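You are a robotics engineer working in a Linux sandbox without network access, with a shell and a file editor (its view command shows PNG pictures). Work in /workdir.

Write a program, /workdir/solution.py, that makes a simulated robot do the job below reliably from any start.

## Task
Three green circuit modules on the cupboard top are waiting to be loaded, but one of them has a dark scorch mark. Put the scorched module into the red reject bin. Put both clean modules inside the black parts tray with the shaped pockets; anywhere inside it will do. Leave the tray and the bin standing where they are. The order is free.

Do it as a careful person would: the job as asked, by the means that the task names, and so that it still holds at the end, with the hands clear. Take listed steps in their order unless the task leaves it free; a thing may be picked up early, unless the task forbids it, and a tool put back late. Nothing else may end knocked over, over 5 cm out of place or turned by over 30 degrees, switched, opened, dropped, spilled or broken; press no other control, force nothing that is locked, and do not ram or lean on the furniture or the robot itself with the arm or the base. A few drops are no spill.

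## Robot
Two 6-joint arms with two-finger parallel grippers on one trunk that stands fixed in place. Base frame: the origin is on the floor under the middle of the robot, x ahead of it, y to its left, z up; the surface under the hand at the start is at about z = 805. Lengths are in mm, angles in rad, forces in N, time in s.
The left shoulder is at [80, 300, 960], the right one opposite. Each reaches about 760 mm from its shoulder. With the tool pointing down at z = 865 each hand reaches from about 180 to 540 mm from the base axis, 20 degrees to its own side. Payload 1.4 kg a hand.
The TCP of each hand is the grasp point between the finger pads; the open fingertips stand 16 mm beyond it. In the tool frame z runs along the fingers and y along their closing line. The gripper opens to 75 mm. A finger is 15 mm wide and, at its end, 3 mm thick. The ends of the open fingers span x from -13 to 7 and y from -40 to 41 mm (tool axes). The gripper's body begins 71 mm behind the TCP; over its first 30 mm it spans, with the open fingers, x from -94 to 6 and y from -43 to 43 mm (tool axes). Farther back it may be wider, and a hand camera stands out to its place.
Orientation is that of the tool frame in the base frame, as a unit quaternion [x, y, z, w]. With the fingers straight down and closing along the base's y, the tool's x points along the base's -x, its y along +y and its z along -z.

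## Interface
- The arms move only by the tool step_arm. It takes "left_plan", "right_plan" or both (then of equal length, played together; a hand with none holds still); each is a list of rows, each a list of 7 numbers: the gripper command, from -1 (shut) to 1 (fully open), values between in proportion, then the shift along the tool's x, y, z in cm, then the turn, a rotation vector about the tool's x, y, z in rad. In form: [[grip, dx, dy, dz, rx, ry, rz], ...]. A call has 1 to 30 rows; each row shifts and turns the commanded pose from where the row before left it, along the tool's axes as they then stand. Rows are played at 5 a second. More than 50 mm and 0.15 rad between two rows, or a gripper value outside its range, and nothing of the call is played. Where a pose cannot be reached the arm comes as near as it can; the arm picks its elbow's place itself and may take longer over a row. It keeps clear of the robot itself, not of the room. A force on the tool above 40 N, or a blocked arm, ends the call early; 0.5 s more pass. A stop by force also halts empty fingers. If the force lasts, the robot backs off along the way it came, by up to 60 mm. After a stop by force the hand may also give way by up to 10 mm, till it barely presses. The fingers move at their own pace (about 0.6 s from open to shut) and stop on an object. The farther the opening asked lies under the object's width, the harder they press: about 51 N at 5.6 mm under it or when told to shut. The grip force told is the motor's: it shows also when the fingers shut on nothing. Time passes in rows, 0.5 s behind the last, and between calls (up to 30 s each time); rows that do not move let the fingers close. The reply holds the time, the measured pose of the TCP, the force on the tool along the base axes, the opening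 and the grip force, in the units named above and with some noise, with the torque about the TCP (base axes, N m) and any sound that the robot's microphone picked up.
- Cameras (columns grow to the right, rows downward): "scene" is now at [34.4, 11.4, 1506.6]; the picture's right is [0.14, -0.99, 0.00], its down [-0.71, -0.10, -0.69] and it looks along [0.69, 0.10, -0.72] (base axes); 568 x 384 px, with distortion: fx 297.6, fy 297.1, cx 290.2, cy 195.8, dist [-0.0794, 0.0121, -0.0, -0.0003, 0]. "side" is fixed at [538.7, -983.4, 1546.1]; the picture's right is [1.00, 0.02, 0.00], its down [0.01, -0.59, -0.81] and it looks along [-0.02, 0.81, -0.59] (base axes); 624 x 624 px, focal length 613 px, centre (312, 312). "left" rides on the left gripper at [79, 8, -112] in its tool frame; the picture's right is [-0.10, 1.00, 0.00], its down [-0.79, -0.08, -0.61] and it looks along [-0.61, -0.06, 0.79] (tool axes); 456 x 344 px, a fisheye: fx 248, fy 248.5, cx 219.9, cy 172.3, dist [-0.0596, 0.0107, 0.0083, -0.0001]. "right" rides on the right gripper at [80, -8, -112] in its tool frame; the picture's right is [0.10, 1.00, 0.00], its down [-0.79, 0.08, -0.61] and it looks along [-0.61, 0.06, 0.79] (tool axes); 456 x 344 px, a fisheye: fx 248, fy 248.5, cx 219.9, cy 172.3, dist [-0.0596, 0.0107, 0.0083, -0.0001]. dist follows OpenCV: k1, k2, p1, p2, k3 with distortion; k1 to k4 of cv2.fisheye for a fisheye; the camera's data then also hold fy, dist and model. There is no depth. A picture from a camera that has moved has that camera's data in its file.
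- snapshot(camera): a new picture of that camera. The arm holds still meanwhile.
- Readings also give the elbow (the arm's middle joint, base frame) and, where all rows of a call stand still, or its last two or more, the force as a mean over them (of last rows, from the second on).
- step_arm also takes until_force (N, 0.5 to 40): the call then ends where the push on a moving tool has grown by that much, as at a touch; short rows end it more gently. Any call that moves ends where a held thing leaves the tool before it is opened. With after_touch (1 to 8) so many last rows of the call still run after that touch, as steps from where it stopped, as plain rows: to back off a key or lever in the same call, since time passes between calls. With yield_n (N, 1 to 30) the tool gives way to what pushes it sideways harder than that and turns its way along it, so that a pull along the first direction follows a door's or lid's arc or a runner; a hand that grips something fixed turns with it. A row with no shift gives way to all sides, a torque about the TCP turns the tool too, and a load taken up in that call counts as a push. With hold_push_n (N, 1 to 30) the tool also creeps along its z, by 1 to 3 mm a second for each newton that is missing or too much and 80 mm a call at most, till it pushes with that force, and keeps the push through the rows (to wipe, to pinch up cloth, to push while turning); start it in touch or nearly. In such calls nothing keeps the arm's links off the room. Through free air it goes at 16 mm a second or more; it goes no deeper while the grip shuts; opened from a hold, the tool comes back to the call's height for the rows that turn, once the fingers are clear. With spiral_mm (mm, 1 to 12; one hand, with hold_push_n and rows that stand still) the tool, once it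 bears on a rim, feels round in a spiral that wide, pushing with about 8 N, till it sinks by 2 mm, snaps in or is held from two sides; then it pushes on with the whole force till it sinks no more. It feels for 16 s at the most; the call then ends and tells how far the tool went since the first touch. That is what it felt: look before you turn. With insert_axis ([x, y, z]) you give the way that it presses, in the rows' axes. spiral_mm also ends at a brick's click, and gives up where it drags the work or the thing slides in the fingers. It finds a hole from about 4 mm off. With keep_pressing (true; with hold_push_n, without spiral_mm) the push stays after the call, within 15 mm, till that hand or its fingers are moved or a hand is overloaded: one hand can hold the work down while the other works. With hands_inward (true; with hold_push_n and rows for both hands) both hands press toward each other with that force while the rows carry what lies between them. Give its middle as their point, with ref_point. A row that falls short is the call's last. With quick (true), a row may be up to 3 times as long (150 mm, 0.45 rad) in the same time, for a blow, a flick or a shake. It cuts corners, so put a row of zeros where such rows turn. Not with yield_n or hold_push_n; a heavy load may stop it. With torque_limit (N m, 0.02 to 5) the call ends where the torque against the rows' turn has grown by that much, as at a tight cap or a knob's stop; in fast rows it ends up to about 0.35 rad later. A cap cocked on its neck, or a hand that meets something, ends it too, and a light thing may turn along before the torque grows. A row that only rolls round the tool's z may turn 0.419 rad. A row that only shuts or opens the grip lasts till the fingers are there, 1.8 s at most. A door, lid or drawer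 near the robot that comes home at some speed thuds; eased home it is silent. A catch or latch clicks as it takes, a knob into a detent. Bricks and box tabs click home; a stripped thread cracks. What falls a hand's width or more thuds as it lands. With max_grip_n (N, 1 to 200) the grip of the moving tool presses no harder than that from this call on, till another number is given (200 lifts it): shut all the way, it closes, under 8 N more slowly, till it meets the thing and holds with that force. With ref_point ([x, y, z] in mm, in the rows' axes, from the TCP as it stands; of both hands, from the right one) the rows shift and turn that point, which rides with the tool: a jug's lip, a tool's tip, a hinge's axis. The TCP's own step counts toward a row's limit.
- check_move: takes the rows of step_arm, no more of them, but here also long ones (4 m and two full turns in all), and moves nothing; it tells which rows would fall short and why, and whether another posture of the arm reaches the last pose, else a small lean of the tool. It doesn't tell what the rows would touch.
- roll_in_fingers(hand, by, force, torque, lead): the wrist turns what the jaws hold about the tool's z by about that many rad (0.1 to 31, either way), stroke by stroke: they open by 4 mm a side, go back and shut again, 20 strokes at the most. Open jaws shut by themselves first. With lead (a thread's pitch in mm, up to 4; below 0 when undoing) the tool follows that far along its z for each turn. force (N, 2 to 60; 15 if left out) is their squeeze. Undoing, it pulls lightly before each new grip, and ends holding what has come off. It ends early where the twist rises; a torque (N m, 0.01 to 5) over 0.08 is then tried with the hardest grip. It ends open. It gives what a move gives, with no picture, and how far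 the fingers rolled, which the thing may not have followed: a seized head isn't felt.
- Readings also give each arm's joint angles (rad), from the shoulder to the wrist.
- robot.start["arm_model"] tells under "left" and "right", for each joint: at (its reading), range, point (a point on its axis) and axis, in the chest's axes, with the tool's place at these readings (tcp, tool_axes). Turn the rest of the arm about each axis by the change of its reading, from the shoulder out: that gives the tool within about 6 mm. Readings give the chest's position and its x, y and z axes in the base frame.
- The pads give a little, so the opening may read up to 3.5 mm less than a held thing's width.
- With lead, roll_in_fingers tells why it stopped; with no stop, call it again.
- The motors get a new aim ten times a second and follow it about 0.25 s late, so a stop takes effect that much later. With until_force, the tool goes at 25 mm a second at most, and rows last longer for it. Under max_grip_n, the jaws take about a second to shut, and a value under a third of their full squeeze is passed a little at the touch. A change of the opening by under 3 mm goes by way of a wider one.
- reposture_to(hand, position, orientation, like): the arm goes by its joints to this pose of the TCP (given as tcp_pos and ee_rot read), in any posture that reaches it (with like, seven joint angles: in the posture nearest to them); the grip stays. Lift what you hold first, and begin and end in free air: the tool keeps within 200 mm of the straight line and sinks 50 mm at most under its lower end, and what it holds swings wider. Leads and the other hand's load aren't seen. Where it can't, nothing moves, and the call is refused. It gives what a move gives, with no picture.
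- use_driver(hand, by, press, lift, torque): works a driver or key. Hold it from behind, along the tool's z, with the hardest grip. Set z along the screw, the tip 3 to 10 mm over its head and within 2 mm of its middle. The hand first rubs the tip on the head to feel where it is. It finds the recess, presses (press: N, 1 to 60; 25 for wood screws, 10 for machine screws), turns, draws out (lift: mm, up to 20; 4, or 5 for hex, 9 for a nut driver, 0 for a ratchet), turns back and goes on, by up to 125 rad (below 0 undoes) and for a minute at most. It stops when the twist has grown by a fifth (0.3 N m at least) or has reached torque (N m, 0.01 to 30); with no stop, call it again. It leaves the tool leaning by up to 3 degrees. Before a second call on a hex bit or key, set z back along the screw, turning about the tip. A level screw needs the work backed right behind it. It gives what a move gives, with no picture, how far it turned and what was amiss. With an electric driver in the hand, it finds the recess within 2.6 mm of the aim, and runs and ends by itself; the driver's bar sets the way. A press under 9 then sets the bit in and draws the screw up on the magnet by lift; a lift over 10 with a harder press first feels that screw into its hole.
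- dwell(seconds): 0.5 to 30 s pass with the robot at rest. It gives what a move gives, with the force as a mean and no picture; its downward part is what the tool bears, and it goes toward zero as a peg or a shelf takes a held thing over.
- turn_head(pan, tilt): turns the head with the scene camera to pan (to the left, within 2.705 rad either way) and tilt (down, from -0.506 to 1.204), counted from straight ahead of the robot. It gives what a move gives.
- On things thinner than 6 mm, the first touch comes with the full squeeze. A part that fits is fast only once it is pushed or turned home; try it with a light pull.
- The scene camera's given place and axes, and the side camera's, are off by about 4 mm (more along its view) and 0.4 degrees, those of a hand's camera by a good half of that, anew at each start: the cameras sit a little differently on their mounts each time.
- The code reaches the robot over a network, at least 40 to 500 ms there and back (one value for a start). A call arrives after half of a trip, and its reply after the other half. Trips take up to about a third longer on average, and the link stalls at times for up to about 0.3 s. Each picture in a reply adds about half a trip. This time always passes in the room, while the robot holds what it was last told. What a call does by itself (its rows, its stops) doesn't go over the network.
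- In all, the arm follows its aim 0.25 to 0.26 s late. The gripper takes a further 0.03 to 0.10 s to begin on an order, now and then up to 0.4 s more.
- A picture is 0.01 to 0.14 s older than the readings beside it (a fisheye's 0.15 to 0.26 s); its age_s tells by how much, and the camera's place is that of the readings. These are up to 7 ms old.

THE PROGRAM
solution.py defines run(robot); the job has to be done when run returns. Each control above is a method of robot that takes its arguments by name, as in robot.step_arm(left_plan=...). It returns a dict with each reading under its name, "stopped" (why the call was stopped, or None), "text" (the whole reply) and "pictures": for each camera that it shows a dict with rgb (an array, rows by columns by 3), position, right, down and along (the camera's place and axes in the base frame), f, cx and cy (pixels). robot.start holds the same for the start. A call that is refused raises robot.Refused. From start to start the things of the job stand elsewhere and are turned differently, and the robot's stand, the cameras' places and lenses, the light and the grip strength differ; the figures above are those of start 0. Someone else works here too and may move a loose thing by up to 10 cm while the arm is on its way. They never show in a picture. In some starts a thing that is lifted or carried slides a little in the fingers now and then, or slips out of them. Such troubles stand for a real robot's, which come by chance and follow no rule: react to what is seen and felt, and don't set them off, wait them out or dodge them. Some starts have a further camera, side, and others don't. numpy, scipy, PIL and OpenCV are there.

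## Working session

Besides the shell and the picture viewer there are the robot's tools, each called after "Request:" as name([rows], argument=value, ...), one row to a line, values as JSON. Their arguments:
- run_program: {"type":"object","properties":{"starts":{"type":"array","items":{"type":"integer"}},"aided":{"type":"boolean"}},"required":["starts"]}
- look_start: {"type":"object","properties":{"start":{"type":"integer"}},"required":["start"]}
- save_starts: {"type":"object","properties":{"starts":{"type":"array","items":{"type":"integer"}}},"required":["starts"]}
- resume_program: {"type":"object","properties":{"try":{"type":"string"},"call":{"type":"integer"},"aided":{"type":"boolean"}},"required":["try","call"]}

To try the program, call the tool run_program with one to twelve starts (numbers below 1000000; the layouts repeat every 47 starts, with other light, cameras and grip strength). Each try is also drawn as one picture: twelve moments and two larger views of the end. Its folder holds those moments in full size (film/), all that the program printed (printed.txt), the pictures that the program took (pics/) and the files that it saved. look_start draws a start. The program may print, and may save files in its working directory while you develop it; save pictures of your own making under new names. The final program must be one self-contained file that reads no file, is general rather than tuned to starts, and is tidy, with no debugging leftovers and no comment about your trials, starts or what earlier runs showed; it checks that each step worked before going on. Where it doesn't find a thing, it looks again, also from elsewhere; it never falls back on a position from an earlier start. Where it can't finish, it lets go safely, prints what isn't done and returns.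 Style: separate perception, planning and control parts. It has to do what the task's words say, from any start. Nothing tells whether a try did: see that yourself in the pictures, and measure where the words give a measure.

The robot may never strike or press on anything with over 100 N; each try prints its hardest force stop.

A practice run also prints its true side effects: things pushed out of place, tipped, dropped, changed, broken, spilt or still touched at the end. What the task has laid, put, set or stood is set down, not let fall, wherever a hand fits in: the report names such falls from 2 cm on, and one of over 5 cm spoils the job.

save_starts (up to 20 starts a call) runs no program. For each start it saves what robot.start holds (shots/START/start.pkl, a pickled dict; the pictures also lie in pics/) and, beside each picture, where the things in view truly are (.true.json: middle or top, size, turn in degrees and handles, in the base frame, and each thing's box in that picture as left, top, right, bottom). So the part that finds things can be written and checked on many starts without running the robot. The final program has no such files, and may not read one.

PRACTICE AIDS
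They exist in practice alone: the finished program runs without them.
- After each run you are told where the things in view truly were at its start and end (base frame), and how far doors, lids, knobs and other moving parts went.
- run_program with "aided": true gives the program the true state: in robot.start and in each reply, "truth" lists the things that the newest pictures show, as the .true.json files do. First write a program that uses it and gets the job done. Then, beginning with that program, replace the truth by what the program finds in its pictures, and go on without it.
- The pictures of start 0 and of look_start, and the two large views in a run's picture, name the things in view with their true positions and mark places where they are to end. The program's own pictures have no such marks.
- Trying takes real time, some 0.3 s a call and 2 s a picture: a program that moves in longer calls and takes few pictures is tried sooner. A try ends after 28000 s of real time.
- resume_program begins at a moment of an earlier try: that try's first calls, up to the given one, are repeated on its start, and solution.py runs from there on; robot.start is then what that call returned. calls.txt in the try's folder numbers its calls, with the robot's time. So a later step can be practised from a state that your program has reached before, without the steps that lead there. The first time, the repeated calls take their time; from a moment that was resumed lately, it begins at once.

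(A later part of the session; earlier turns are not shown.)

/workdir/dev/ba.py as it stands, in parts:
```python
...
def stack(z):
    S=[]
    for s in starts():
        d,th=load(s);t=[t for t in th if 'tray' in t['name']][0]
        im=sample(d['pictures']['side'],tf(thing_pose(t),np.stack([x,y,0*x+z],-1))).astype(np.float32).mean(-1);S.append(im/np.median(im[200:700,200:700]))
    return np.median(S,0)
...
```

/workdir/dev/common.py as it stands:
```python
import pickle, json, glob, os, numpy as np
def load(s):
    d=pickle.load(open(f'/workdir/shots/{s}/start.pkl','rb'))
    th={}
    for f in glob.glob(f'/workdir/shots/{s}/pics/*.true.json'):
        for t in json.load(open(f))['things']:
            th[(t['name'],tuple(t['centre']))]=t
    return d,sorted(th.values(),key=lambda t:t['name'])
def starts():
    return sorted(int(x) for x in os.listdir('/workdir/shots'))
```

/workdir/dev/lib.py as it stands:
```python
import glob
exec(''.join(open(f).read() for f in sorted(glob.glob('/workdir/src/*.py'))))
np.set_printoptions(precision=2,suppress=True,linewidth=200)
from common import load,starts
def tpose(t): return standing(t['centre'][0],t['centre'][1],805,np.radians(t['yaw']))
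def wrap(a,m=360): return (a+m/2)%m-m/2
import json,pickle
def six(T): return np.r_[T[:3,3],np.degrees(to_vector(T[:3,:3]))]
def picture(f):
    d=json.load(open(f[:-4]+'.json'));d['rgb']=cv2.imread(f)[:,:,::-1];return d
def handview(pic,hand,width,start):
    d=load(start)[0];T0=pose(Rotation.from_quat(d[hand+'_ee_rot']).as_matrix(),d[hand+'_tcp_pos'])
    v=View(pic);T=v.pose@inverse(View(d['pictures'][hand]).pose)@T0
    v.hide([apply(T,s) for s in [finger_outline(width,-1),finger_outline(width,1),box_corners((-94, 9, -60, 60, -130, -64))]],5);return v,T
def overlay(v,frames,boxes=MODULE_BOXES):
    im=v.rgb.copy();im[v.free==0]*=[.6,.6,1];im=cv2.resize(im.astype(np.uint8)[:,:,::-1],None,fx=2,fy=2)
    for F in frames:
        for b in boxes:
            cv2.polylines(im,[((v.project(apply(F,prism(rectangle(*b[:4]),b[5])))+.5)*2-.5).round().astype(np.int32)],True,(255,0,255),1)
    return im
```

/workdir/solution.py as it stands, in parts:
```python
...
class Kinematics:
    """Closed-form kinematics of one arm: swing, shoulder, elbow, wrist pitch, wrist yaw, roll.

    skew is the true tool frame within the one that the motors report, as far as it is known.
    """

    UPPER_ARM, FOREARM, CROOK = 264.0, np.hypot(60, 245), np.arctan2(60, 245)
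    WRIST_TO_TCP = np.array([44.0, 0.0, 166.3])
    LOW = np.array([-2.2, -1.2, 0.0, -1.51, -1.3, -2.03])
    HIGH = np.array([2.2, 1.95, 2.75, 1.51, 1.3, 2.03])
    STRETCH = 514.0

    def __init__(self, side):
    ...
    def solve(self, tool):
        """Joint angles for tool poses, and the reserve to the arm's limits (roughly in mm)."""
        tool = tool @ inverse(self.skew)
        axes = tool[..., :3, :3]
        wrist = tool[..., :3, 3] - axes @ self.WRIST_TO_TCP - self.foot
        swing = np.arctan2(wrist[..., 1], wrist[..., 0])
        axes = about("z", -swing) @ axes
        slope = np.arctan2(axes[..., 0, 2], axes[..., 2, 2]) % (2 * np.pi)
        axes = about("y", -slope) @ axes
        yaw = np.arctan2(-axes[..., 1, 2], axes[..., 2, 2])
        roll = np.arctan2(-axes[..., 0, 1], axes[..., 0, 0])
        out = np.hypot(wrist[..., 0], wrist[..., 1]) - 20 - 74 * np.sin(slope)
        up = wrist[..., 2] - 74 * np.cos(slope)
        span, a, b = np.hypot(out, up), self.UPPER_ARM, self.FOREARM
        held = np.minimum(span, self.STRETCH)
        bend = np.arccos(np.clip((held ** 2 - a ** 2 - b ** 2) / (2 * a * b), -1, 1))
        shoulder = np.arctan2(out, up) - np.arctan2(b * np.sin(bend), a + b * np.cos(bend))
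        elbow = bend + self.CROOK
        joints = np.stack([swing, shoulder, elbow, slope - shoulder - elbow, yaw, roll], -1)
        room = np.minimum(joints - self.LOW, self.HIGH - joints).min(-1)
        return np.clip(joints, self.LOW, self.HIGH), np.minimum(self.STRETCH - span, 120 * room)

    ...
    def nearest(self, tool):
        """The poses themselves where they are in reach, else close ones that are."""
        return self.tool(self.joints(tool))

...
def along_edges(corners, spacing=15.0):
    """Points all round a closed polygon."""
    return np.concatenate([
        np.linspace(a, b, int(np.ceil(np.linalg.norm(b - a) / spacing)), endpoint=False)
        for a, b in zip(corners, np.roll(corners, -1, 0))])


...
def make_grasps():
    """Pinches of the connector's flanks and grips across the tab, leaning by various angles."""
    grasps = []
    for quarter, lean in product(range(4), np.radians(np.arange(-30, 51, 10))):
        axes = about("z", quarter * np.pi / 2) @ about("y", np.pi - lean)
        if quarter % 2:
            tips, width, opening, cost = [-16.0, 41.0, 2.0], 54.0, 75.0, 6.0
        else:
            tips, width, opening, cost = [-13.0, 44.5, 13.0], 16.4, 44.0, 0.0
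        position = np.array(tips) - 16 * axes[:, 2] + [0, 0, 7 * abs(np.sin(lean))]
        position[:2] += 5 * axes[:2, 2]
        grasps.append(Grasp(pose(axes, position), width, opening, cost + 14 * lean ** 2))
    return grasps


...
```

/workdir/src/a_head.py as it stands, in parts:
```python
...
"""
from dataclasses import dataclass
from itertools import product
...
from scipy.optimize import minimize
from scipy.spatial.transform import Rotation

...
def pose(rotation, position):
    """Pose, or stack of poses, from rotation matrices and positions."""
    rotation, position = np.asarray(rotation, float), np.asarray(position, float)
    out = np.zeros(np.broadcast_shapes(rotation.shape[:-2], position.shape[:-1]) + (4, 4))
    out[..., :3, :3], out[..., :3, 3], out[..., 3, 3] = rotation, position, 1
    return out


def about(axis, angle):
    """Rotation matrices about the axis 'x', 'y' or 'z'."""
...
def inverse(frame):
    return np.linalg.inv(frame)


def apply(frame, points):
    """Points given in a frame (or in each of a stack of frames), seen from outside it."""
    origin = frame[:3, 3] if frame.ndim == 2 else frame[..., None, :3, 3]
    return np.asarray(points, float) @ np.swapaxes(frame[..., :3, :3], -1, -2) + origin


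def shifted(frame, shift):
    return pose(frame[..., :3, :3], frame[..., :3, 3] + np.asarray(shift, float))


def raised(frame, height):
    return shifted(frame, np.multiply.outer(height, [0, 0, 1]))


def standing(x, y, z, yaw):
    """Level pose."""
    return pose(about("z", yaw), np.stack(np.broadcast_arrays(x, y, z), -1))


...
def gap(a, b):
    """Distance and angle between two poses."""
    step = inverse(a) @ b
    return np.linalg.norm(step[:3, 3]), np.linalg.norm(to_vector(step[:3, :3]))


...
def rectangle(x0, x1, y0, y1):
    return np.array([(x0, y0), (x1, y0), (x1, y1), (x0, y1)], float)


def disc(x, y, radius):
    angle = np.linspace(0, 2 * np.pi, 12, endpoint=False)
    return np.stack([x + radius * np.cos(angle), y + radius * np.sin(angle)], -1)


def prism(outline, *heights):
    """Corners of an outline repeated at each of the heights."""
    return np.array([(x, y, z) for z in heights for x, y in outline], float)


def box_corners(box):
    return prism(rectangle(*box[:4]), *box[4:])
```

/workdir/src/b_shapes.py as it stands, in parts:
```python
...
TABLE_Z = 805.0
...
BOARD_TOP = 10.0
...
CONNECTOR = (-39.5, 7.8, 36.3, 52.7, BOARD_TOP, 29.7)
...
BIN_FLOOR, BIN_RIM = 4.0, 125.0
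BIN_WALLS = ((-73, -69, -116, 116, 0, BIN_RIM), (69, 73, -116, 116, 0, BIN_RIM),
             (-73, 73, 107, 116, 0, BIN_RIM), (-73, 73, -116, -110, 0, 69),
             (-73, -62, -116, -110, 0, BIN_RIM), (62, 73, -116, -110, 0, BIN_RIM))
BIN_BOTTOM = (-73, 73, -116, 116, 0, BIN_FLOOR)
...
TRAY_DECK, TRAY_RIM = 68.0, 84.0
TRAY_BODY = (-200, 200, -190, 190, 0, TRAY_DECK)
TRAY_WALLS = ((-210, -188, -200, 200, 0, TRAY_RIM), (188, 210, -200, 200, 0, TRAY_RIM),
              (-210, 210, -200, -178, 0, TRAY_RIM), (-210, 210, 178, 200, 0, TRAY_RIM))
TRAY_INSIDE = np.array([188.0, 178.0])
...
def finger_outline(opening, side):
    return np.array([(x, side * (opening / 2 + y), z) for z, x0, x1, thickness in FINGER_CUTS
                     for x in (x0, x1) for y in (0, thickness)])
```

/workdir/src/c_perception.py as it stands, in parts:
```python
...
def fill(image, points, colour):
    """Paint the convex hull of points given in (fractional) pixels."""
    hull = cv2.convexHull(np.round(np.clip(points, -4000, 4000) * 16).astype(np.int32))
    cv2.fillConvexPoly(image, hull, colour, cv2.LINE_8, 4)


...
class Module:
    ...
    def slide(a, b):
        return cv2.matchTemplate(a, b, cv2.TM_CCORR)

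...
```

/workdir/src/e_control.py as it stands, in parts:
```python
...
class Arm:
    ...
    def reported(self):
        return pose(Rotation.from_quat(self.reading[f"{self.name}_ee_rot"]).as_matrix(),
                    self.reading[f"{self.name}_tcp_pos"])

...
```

```bash
cd /workdir/src; cat > d_planning.py <<'E'
# ======================================================================================
# Planning
# ======================================================================================


class Kinematics:
    """Closed-form kinematics of one arm: swing, shoulder, elbow, wrist pitch, wrist yaw, roll.

    The tool truly lies off the pose that the motors report: turned by skew, moved by shift.
    """

    UPPER_ARM, FOREARM, CROOK = 264.0, np.hypot(60, 245), np.arctan2(60, 245)
    WRIST_TO_TCP = np.array([44.0, 0.0, 166.3])
    LOW = np.array([-2.2, -1.2, 0.0, -1.51, -1.3, -2.03])
    HIGH = np.array([2.2, 1.95, 2.75, 1.51, 1.3, 2.03])
    STRETCH = 514.0

    def __init__(self, side):
        self.side = side
        self.foot = np.array([60.0, 300.0 * side, 960.0])
        self.skew, self.shift = np.eye(4), np.zeros(3)

    def to_true(self, reported):
        return shifted(reported @ self.skew, self.shift)

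    def to_reported(self, tool):
        return shifted(tool, -self.shift) @ inverse(self.skew)

    def calibrate(self, reported, true):
        self.skew = pose(reported[:3, :3].T @ true[:3, :3], np.zeros(3))
        self.shift = true[:3, 3] - reported[:3, 3]

    def tool(self, joints):
        swing, shoulder, elbow, pitch, yaw, roll = np.moveaxis(np.asarray(joints, float), -1, 0)
        return self.to_true(
            pose(about("z", swing), self.foot) @ pose(about("y", shoulder), [20, 0, 0])
            @ pose(about("y", elbow), [0, 0, 264]) @ pose(about("y", pitch), [-60, 0, 245])
            @ pose(about("x", yaw) @ about("z", roll), [0, 0, 74])
            @ pose(np.eye(3), self.WRIST_TO_TCP))

    def solve(self, tool):
        """Joint angles for tool poses, and the reserve to the arm's limits (roughly in mm)."""
        tool = self.to_reported(tool)
        axes = tool[..., :3, :3]
        wrist = tool[..., :3, 3] - axes @ self.WRIST_TO_TCP - self.foot
        swing = np.arctan2(wrist[..., 1], wrist[..., 0])
        axes = about("z", -swing) @ axes
        slope = np.arctan2(axes[..., 0, 2], axes[..., 2, 2]) % (2 * np.pi)
        axes = about("y", -slope) @ axes
        yaw = np.arctan2(-axes[..., 1, 2], axes[..., 2, 2])
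        roll = np.arctan2(-axes[..., 0, 1], axes[..., 0, 0])
        out = np.hypot(wrist[..., 0], wrist[..., 1]) - 20 - 74 * np.sin(slope)
        up = wrist[..., 2] - 74 * np.cos(slope)
        span, a, b = np.hypot(out, up), self.UPPER_ARM, self.FOREARM
        held = np.minimum(span, self.STRETCH)
        bend = np.arccos(np.clip((held ** 2 - a ** 2 - b ** 2) / (2 * a * b), -1, 1))
        shoulder = np.arctan2(out, up) - np.arctan2(b * np.sin(bend), a + b * np.cos(bend))
        elbow = bend + self.CROOK
        joints = np.stack([swing, shoulder, elbow, slope - shoulder - elbow, yaw, roll], -1)
        room = np.minimum(joints - self.LOW, self.HIGH - joints).min(-1)
        return np.clip(joints, self.LOW, self.HIGH), np.minimum(self.STRETCH - span, 100 * room)

    def joints(self, tool):
        return self.solve(tool)[0]

    def reserve(self, tool):
        return self.solve(tool)[1]

    def nearest(self, tool):
        """The poses themselves where they are in reach, else close ones that are."""
        return self.tool(self.joints(tool))

    def bearing(self, points):
        return np.arctan2(points[..., 1] - self.foot[1], points[..., 0] - self.foot[0])

    def distance(self, points):
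        return np.linalg.norm(points[..., :2] - self.foot[:2], axis=-1)

    def rest_pose(self):
        return self.tool([1.0 * self.side, -0.2, 1.65, 1.3, 0, 0])

    def skeleton(self, tool):
        """Places of the shoulder, the elbow and the wrist."""
        swing, shoulder, elbow = self.joints(tool)[:3]
        links = [[20, 0, 0], about("y", shoulder) @ [0, 0, 264],
                 about("y", shoulder + elbow) @ [-60, 0, 245]]
        return apply(pose(about("z", swing), self.foot), np.cumsum(links, 0))

    def ascent(self, tool, height, points, step=15.0):
        """Poses from the tool's upward, with the lowest of its points rising plumb.

        The hand tips outward about that point as far as it must to stay in reach.
        """
        placed = apply(tool, points)
        pivot = pose(about("z", self.joints(tool)[0]), placed[placed[:, 2].argmin()])
        tips = pose(about("y", -np.arange(0, 0.9, 0.01)), np.zeros(3))
        heights = np.linspace(0, height, int(np.ceil(height / step)) + 1)
        options = raised((pivot @ tips @ inverse(pivot) @ tool)[None], heights[:, None])
        reserve = np.minimum(self.reserve(options), min(3, self.reserve(tool) - 1e-6))
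        return options[np.arange(len(heights)), reserve.argmax(1)]


def along_edges(corners, spacing=16.0):
    """Points all round a closed polygon."""
    return np.concatenate([
        np.linspace(a, b, int(np.ceil(np.linalg.norm(b - a) / spacing)), endpoint=False)
        for a, b in zip(corners, np.roll(corners, -1, 0))])


def hand_points(opening):
    """Points on the fingers, and with some room to spare on the body, wrist and camera."""
    rings = [cut[[0, 1, 3, 2]] for side in (-1, 1)
             for cut in finger_outline(opening, side).reshape(-1, 4, 3)]
    rings += [prism(rectangle(-98, 8, -50, 50), z) for z in (-68, -100)]
    wrist = [prism(disc(-44, 0, radius), z)
             for z, radius in ((-125, 38), (-155, 38), (-190, 50), (-240, 55))]
    stalk = [prism([(x, -12), (x, 12)], -112) for x in range(0, 70, 16)]
    camera = [prism(disc(88, 0, radius) * [1, 1.25], -124 + z)
              for z, radius in ((-26, 11), (-11, 26), (11, 26), (26, 11))]
    return np.concatenate([along_edges(ring) for ring in rings] + wrist + stalk + camera)


MODULE_POINTS = np.concatenate([along_edges(prism(rectangle(*box[:4]), z))
                                for box in MODULE_BOXES for z in box[4:]])
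MODULE_MIDDLE = np.array([-4.0, -3.0, 7.0])


class Terrain:
    """Height map of what stands on the cupboard, widened by a range of safety margins."""

    CELL, CORNER, CELLS = 2.0, np.array([0.0, -900.0]), (550, 900)
    WIDEST = 30

    def __init__(self, things):
        solids = [apply(frame, box_corners(box)) for frame, boxes in things for box in boxes]
        plan = np.zeros(self.CELLS[::-1], np.uint8)
        for corners in sorted(solids, key=lambda solid: solid[:, 2].max()):
            fill(plan, (corners[:, :2] - self.CORNER) / self.CELL, corners[:, 2].max() - TABLE_Z)
        self.heights = np.array([
            cv2.dilate(plan, cv2.getStructuringElement(cv2.MORPH_ELLIPSE, (size, size)))
            for size in range(1, self.WIDEST + 2, 2)])

    def headroom(self, frames, points, margin):
        """How far the points of each frame can sink while keeping the margin to the sides."""
        placed = apply(frames, points)
        x, y = (((placed[..., i] - self.CORNER[i]) / self.CELL + 0.5).astype(int)
                .clip(0, self.CELLS[i] - 1) for i in (0, 1))
        layer = np.round(np.asarray(margin) / self.CELL).astype(int)[..., None]
        return (placed[..., 2] - self.heights[layer, y, x]).min(-1) - TABLE_Z


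@dataclass
class Scene:
    bin: np.ndarray
    tray: np.ndarray
    waiting: list        # modules that are not yet where they belong
    loaded: list         # modules in the tray
    ground: np.ndarray   # points known to lie on the cupboard top

    def terrain(self, without=None):
        modules = [(module.pose, MODULE_BOXES) for module in self.waiting + self.loaded
                   if module is not without]
        return Terrain([(self.bin, (BIN_BOTTOM, *BIN_WALLS)),
                        (self.tray, (TRAY_BODY, *TRAY_WALLS)), *modules])

    def inland(self, points):
        """How far the points lie inside the part of the cupboard top that is known."""
        sides = ConvexHull(self.ground[:, :2]).equations
        return -(points[..., :2] @ sides[:, :2].T + sides[:, 2]).max(-1)


@dataclass(eq=False)
class Grasp:
    tool: np.ndarray     # pose of the tool in the module's frame
    opening: float       # with which the fingers come and go
    cost: float

    def __post_init__(self):
        self.points = hand_points(self.opening)


def make_grasps():
    """Pinches of the connector's flanks and grips across the tab, leaning by various angles."""
    grasps = []
    for quarter, lean in product(range(4), np.radians([-25, -12, 0, 12, 24, 34, 42])):
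        axes = about("z", quarter * np.pi / 2) @ about("y", np.pi - lean)
        if quarter % 2:
            tips, opening, cost = [-16.0, 41.0, 1.0], 75.0, 3.0
        else:
            tips, opening, cost = [-14.0, 44.5, 13.0], 46.0, 0.0
        position = np.array(tips) - 16 * axes[:, 2] + [0, 0, 7 * abs(np.sin(lean))]
        position[:2] += 5 * axes[:2, 2]
        grasps.append(Grasp(pose(axes, position), opening, cost + 14 * lean ** 2))
    return grasps


GRASPS = make_grasps()
HOVER = 45.0
DETOUR_COST = 22.0


def access_cost(kinematics, grasp, frames, terrain):
    """Cost of having the hand at a grasp on a module at each of the poses (inf: it can't)."""
    tools = frames @ grasp.tool
    reserve = np.minimum(kinematics.reserve(tools), kinematics.reserve(raised(tools, 25)) + 4)
    cost = np.where(reserve > 6, 0.6 * (22 - reserve).clip(0), np.inf)
    close = np.flatnonzero(np.isfinite(cost))
    for margin, penalty in ((22, 3), (14, 10), (8, np.inf)):
        close = close[terrain.headroom(tools[close], grasp.points, margin) < -1]
        cost[close] += penalty
    return cost


def pointing(azimuth, lean, roll):
    """Tool axes that lean from straight down toward the azimuth."""
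    return about("z", azimuth) @ about("y", np.pi - lean) @ about("z", roll)


def evolve(cost_of, low, high, rounds):
    """Random search with refinement for the least cost within bounds: (cost, values)."""
    random, span = np.random.default_rng(0), np.subtract(high, low)
    values = random.uniform(low, high, (150 * rounds, len(low)))
    cost = cost_of(values)
    for spread in np.geomspace(0.14, 0.012, rounds):
        keep = np.argsort(cost)[:16]
        young = np.repeat(values[keep], 16, 0)
        young = np.clip(young + random.normal(0, spread, young.shape) * span, low, high)
        values, cost = np.r_[values[keep], young], np.r_[cost[keep], cost_of(young)]
    return cost.min(), values[cost.argmin()]


def place_in_bin(kinematics, grasp, held, scene, terrain, effort=1):
    """Cost and tool pose for setting the module on the bin's floor, as flat as reach allows."""
    load, middle = apply(held, MODULE_POINTS), apply(held, MODULE_MIDDLE)
    floor = TABLE_Z + BIN_FLOOR

    def tools_for(values):
        x, y, azimuth, lean, roll, margin = values.T
        spot = apply(scene.bin, np.stack([x, y, np.zeros(len(x))], -1))
        axes = pointing(kinematics.bearing(spot) + azimuth, lean, roll)
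        tools = pose(axes, spot - axes @ middle)
        return raised(tools, -np.minimum(terrain.headroom(tools, load, margin),
                                         terrain.headroom(tools, grasp.points, margin) - 3))

    def cost_of(values):
        tools = tools_for(values)
        drop = apply(tools, load)[..., 2].min(-1) - floor
        topple = apply(tools, middle[None])[:, 0, 2] - MODULE_MIDDLE[2] - floor - drop
        sideways = (np.abs(tools[:, 2, 1]) - 0.45).clip(0)
        return (2 * drop + 0.4 * topple + 0.2 * (22 - values[:, 5]) ** 2 + 200 * sideways
                + 6 * (3 - kinematics.reserve(tools)).clip(0))

    cost, values = evolve(cost_of, (-55, -95, -0.8, -0.1, -2, 8), (55, 95, 0.8, 1.5, 2, 22),
                          8 * effort)
    tool = tools_for(values[None])[0]
    fits = kinematics.reserve(tool) > 0 and apply(tool, load)[:, 2].min() - floor < 40
    return (cost if fits else np.inf), tool


def place_in_tray(kinematics, grasp, held, scene, terrain, effort=1):
    """Cost and tool pose for laying the module on the tray's deck.

    Askew to the pockets, it bridges them and lies flat.
    """
    random = np.random.default_rng(0)
    x, y, yaw = random.uniform((-125, -115, -np.pi), (125, 115, np.pi), (700 * effort, 3)).T
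    local = standing(x, y, TRAY_DECK, yaw)
    inset = (TRAY_INSIDE - np.abs(apply(local, MODULE_POINTS)[..., :2]).max(1)).min(-1)
    frames = scene.tray @ local
    cost = 0.4 * (45 - inset).clip(0) + 8 * np.cos(2 * yaw) ** 2
    cost += 0.01 * kinematics.distance(frames[:, :3, 3])
    fits = (inset > 20) & (terrain.headroom(frames, MODULE_POINTS, 18) > -1)
    if not fits.any():
        return np.inf, None
    frames, hold = frames[fits], Grasp(inverse(held), grasp.opening, 0)
    cost = cost[fits] + access_cost(kinematics, hold, frames, terrain)
    cost += 6 * (terrain.headroom(frames, MODULE_POINTS, 30) < -1)
    return cost.min(), frames[cost.argmin()] @ hold.tool


@dataclass
class Transfer:
    """Pick a module up and put it in its container, or (with a stage) back on the cupboard."""
    cost: float
    module: Module
    hand: str
    grasp: Grasp
    stage: np.ndarray = None


@dataclass
class Slide:
    """Press the fingertips on a module and draw it over the cupboard top."""
    cost: float
    module: Module
    hand: str
    tool: np.ndarray     # in the module's frame
    shift: np.ndarray


def placer_for(module):
    return place_in_bin if module.scorched else place_in_tray


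def plan_transfer(arms, scene, module, setbacks):
    """The cheapest first transfer on the module's way, directly or by way of a stage."""
    terrain = scene.terrain(without=module)
    pick, finish = {}, {}
    for (hand, kinematics), grasp in product(arms.items(), GRASPS):
        base = grasp.cost + 12 * setbacks[hand, grasp]
        pick[hand, grasp] = base + access_cost(kinematics, grasp, module.pose[None], terrain)[0]
        finish[hand, grasp] = base + placer_for(module)(
            kinematics, grasp, inverse(grasp.tool), scene, terrain)[0]
    way = min(pick, key=lambda way: pick[way] + finish[way])
    direct = Transfer(pick[way] + finish[way], module, *way)
    if direct.cost <= min(pick.values()) + min(finish.values()) + DETOUR_COST:
        return direct

    low, high = scene.ground.min(0), scene.ground.max(0)
    x, y, yaw = np.random.default_rng(0).uniform(
        (*low[:2], -np.pi), (min(high[0], 620), high[1], np.pi), (5000, 3)).T
    stages = standing(x, y, TABLE_Z, yaw)
    stages = stages[scene.inland(stages[:, :3, 3]) > 55]
    stages = stages[terrain.headroom(stages, MODULE_POINTS, 24) > -1][:500]
    if not len(stages):
        return direct
    access = np.array([access_cost(arms[hand], grasp, stages, terrain) for hand, grasp in pick])
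    first = access + np.array(list(pick.values()))[:, None]
    second = access + np.array([finish[way] + way[1].cost for way in pick])[:, None]
    carry = np.linalg.norm(stages[:, :3, 3] - module.pose[:3, 3], axis=1)
    total = first.min(0) + second.min(0) + 0.02 * carry + DETOUR_COST
    best = total.argmin()
    if direct.cost <= total[best]:
        return direct
    return Transfer(total[best], module, *list(pick)[first[:, best].argmin()], stages[best])


def plan_slide(hand, kinematics, scene, module):
    """A way to draw a module that can't be gripped to where there is reach and room."""
    terrain, points = scene.terrain(without=module), hand_points(0)
    connector = Terrain([(module.pose, [CONNECTOR])])
    tips = np.concatenate([finger_outline(0, side)[:4] for side in (-1, 1)])
    bearing = kinematics.bearing(module.pose[:3, 3])

    def moves_for(values):
        x, y, azimuth, lean, roll, heading, length = values.T
        spot = apply(module.pose, np.stack([x, y, np.full(len(x), BOARD_TOP + 2)], -1))
        axes = pointing(bearing + azimuth, lean, roll)
        lowest = tips[(axes[:, 2] @ tips.T).argmin(1)]
        shift = -length[:, None] * about("z", bearing + heading)[..., 0]
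        return pose(axes, spot - np.einsum("nij,nj->ni", axes, lowest)), shift

    def cost_of(values):
        tools, shift = moves_for(values)
        end = shifted(module.pose, shift)
        reserve = kinematics.reserve(tools)
        faults = (6 - reserve).clip(0) + (-connector.headroom(tools, points, 10)).clip(0)
        faults += (55 - scene.inland(end[:, :3, 3])).clip(0)
        for share, margin in ((0.0, 0), (0.25, 6), (0.5, 12), (0.75, 16), (1.0, 20)):
            faults += (-terrain.headroom(shifted(tools, share * shift), points, 14)).clip(0)
            faults += (-1 - terrain.headroom(shifted(module.pose, share * shift),
                                             MODULE_POINTS, margin)).clip(0)
        return (1000 * (faults > 0) + 10 * faults + 0.6 * (25 - reserve).clip(0)
                + 0.15 * (kinematics.distance(end[:, :3, 3]) - 520).clip(0)
                + 0.2 * np.linalg.norm(values[:, :2] - MODULE_MIDDLE[:2], axis=1)
                + 15 * values[:, 3] + 5 * values[:, 2] ** 2 + 8 * values[:, 5] ** 2)

    cost, values = evolve(cost_of, (-26, -38, -0.7, 0, -1.9, -1.5, 50),
                          (26, 5, 0.7, 1.2, 1.9, 1.5, 180), 14)
    tools, shift = moves_for(values[None])
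    return Slide(cost if cost < 1000 else np.inf, module, hand,
                 inverse(module.pose) @ tools[0], shift[0])


def plan_step(arms, scene, setbacks):
    """The next thing to do, for the nearest module that anything can be done for."""
    modules = sorted(scene.waiting, key=lambda module: module.pose[0, 3])
    for module in modules:
        step = plan_transfer(arms, scene, module, setbacks)
        if np.isfinite(step.cost):
            return step
    for module in modules:
        step = min((plan_slide(hand, kinematics, scene, module)
                    for hand, kinematics in arms.items()), key=lambda slide: slide.cost)
        if np.isfinite(step.cost):
            return step
    return None


def plan_route(kinematics, start, goal, points, terrain):
    """The lowest way up, across and down that keeps the points well clear of everything."""
    lifts = (0, 25, 50, 80, 110, 145, 190)
    ups, downs = ({lift: kinematics.ascent(end, lift, points) for lift in lifts}
                  for end in (start, goal))
    best = (-np.inf, None)
    for up, down in sorted(product(lifts, lifts), key=lambda pair: np.hypot(*pair)):
        a, b = kinematics.joints(ups[up][-1]), kinematics.joints(downs[down][-1])
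        across = kinematics.tool(np.linspace(a, b, 40))
        room = terrain.headroom(across, points, 24).min()
        if room > best[0]:
            rows = max(np.abs(b - a).max() / 0.09, gap(across[0], across[-1])[0] / 25)
            across = kinematics.tool(np.linspace(a, b, int(rows) + 2))
            best = (room, np.concatenate([ups[up][1:], across[1:], downs[down][::-1][1:]]))
        if room > 24:
            break
    return best[1]


E
sed -i 's/^from scipy.spatial.transform/from scipy.spatial import ConvexHull\nfrom scipy.spatial.transform/; s/^from dataclasses/from collections import Counter\nfrom dataclasses/' a_head.py
cd ../dev; cat >> lib.py <<'E'
def true_scene(th):
    ms=[Module(tpose(t),1,1,0.3 if 'scorched' in t['name'] else 1) for t in th if 'module' in t['name']]
    B=tpose(th[3]);T=tpose(th[2])
    ground=np.concatenate([apply(m.pose,MODULE_POINTS) for m in ms]+[apply(B,box_corners(BIN_BOTTOM)),apply(T,.8*box_corners(TRAY_BODY))])
    return Scene(B,T,ms,[],ground)
def gname(g): i=GRASPS.index(g);n=len(GRASPS)//4;return f"{'pinch tabA pinch2 tabB'.split()[i//n]}{np.degrees(np.arcsin(-g.tool[2,0])):+.0f}"
E
cat > t4.py <<'E'
from lib import *
import sys,time
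def simulate(sc,name):
    arms={'left':Kinematics(1),'right':Kinematics(-1)};o=f'{name} ';t0=time.time()
    for _ in range(8):
        if not sc.waiting:break
        st=plan_step(arms,sc,Counter())
        if st is None:o+=' STUCK';break
        m=st.module;o+=f" | {'S' if m.scorched else 'c'} {st.hand[0]} "
        if isinstance(st,Slide):o+=f'SLIDE {np.linalg.norm(st.shift):.0f} t{np.degrees(np.arccos(-st.tool[2,2])):.0f} ${st.cost:.0f}';m.pose=shifted(m.pose,st.shift);continue
        o+=f'{gname(st.grasp)} ${st.cost:.0f}'
        if st.stage is not None:o+=' STAGE';m.pose=st.stage;continue
        ter=sc.terrain(m);H=inverse(st.grasp.tool);c,T=placer_for(m)(arms[st.hand],st.grasp,H,sc,ter,3);P=T@H
        sc.waiting=[w for w in sc.waiting if w is not m]
        if m.scorched:
            mg=max(k for k in range(0,31,2) if ter.headroom(P,MODULE_POINTS,k)>-1)
            o+=f' [drop {apply(P,MODULE_POINTS)[:,2].min()-809:.0f} tilt {np.degrees(np.arccos(P[2,2])):.0f} m{mg}]'
        else:m.pose=P;sc.loaded.append(m)
    print(o,f'{time.time()-t0:.0f}s',flush=True)
if __name__=='__main__':
    for s in map(int,sys.argv[1:]): simulate(true_scene(load(s)[1]),s)
E
export OMP_NUM_THREADS=1 OPENBLAS_NUM_THREADS=1; (python3 t4.py $(seq 0 16) > o1.txt 2>&1 &  python3 t4.py $(seq 17 33) > o2.txt 2>&1; wait); cat o1.txt o2.txt
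```

```text
0  | S r tabA+0 $22 [drop 0 tilt 49 m22] | c r pinch+0 $33 STAGE | c l pinch2+24 $10 | c r pinch+42 $55 STAGE | c l pinch+34 $17 4s
1  | S r pinch2-12 $21 [drop 0 tilt 37 m20] | c l pinch+34 $16 | c r tabA+42 $49 STAGE | c l pinch+24 $10 4s
2  | c l pinch+0 $6 | S r tabA+0 $24 [drop 0 tilt 58 m22] | c l tabA+34 $21 3s
3  | c l pinch2+0 $5 | S r pinch+0 $53 STAGE | S r tabA-12 $30 [drop 0 tilt 80 m20] | c l SLIDE 176 t19 $5 | c l pinch2+34 $25 7s
4  | S r tabA+0 $62 [drop 16 tilt 72 m20] | c r pinch2+42 $39 | c r tabB+42 $52 STAGE | c l tabB+24 $16 4s
5  | S r tabA-12 $32 [drop 0 tilt 81 m30] | c r tabB+34 $22 | c r tabB+42 $49 3s
6  | c l pinch+12 $6 | S r pinch2+0 $24 [drop 0 tilt 46 m18] | c l pinch2+42 $31 3s
7  | c l pinch-25 $16 | S r pinch2-12 $17 [drop 0 tilt 43 m24] | c l tabB+42 $27 3s
8  | c l pinch2+12 $6 | S r pinch+0 $50 STAGE | S r tabA+0 $27 [drop 0 tilt 64 m24] | c r SLIDE 180 t52 $16 | c l tabB+42 $26 6s
9  | S r pinch2+0 $13 [drop -0 tilt 25 m24] | c l pinch2+24 $10 | c r tabA+34 $46 STAGE | c l pinch+34 $16 4s
10  | S r pinch2+12 $35 [drop 0 tilt 34 m12] | c l pinch+12 $9 | c l SLIDE 132 t33 $9 | c l pinch2+42 $29 5s
11  | S r pinch2+12 $13 [drop 0 tilt 15 m20] | c l pinch2+0 $6 | c l pinch2+42 $26 3s
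12  | S r pinch2-12 $22 [drop 0 tilt 56 m18] | c l pinch2+12 $7 | c r SLIDE 179 t49 $16 | c l tabA+42 $47 4s
13  | c l pinch+12 $7 | S r tabA+0 $24 [drop 0 tilt 58 m22] | c l tabA+42 $35 3s
14  | c l pinch2+12 $6 | S r tabA+0 $61 [drop 16 tilt 71 m30] | c l pinch+24 $14 3s
15  | c l tabA+24 $16 | S r pinch-12 $15 [drop 0 tilt 22 m22] | c l tabB+42 $33 3s
16  | S r pinch2-12 $18 [drop 0 tilt 41 m22] | c r pinch2+0 $29 STAGE | c l pinch+12 $5 | c r tabB+42 $42 4s
17  | c r pinch2-25 $17 | S r pinch2+24 $33 [drop -0 tilt 32 m16] | c r tabA+42 $41 3s
18  | S r tabA+0 $20 [drop 0 tilt 43 m20] | c l pinch+34 $15 | c r pinch2+34 $18 3s
19  | S r tabA-12 $53 [drop 10 tilt 83 m20] | c l pinch2+34 $15 | c r tabA+42 $51 STAGE | c l pinch+34 $16 3s
20  | c r tabB+0 $33 STAGE | c l pinch+0 $5 | S r pinch2+24 $19 [drop 0 tilt 15 m20] | c r tabB+42 $40 3s
21  | c l pinch+0 $4 | S r pinch2+0 $12 [drop 0 tilt 33 m24] | c l SLIDE 167 t48 $13 | c l SLIDE 83 t0 $0 | c l pinch+12 $10 5s
22  | S r pinch2+0 $19 [drop 0 tilt 41 m18] | c l pinch+0 $4 | c l pinch+34 $18 3s
23  | c l tabA+24 $19 | S r tabA+34 $60 STAGE | S r tabA-12 $30 [drop 0 tilt 82 m30] | c r pinch2+34 $45 STAGE | c l pinch+24 $14 6s
24  | c l tabA+34 $20 | S r pinch2-25 $20 [drop 0 tilt 40 m22] | c r pinch+0 $32 STAGE | c l pinch2+0 $8 4s
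25  | S r pinch2+0 $16 [drop 0 tilt 31 m24] | c l pinch-25 $19 | c r SLIDE 180 t52 $22 | c l tabA+34 $28 4s
26  | S r pinch+0 $15 [drop 0 tilt 24 m20] | c r tabB+34 $22 | c r tabA+42 $43 STAGE | c l pinch+12 $6 4s
27  | S r tabA+0 $23 [drop 0 tilt 57 m24] | c r tabA+12 $32 STAGE | c l pinch2+0 $4 | c r pinch2+42 $32 4s
28  | c l pinch2+34 $13 | S r tabA-12 $27 [drop 0 tilt 64 m20] | c r pinch+34 $38 STAGE | c l pinch+0 $5 4s
29  | S r tabA-12 $39 [drop 0 tilt 60 m16] | c l pinch+34 $16 | c r SLIDE 179 t44 $12 | c r tabA+24 $73 STAGE | c l tabB+34 $44 5s
30  | S r tabA+0 $26 [drop 0 tilt 66 m24] | c l pinch+12 $14 | c r pinch2+34 $40 STAGE | c l pinch+24 $11 3s
31  | S r tabA-25 $31 [drop 0 tilt 89 m30] | c l pinch2+0 $4 | c l SLIDE 175 t43 $12 | c l pinch2+12 $7 4s
32  | S r pinch2-12 $34 [drop 0 tilt 63 m16] | c l pinch+0 $4 | c l pinch2+42 $24 3s
33  | c l pinch+12 $6 | S r pinch2-12 $21 [drop 0 tilt 43 m24] | c r SLIDE 180 t53 $17 | c r tabA+34 $48 STAGE | c l pinch+34 $17 5s
```

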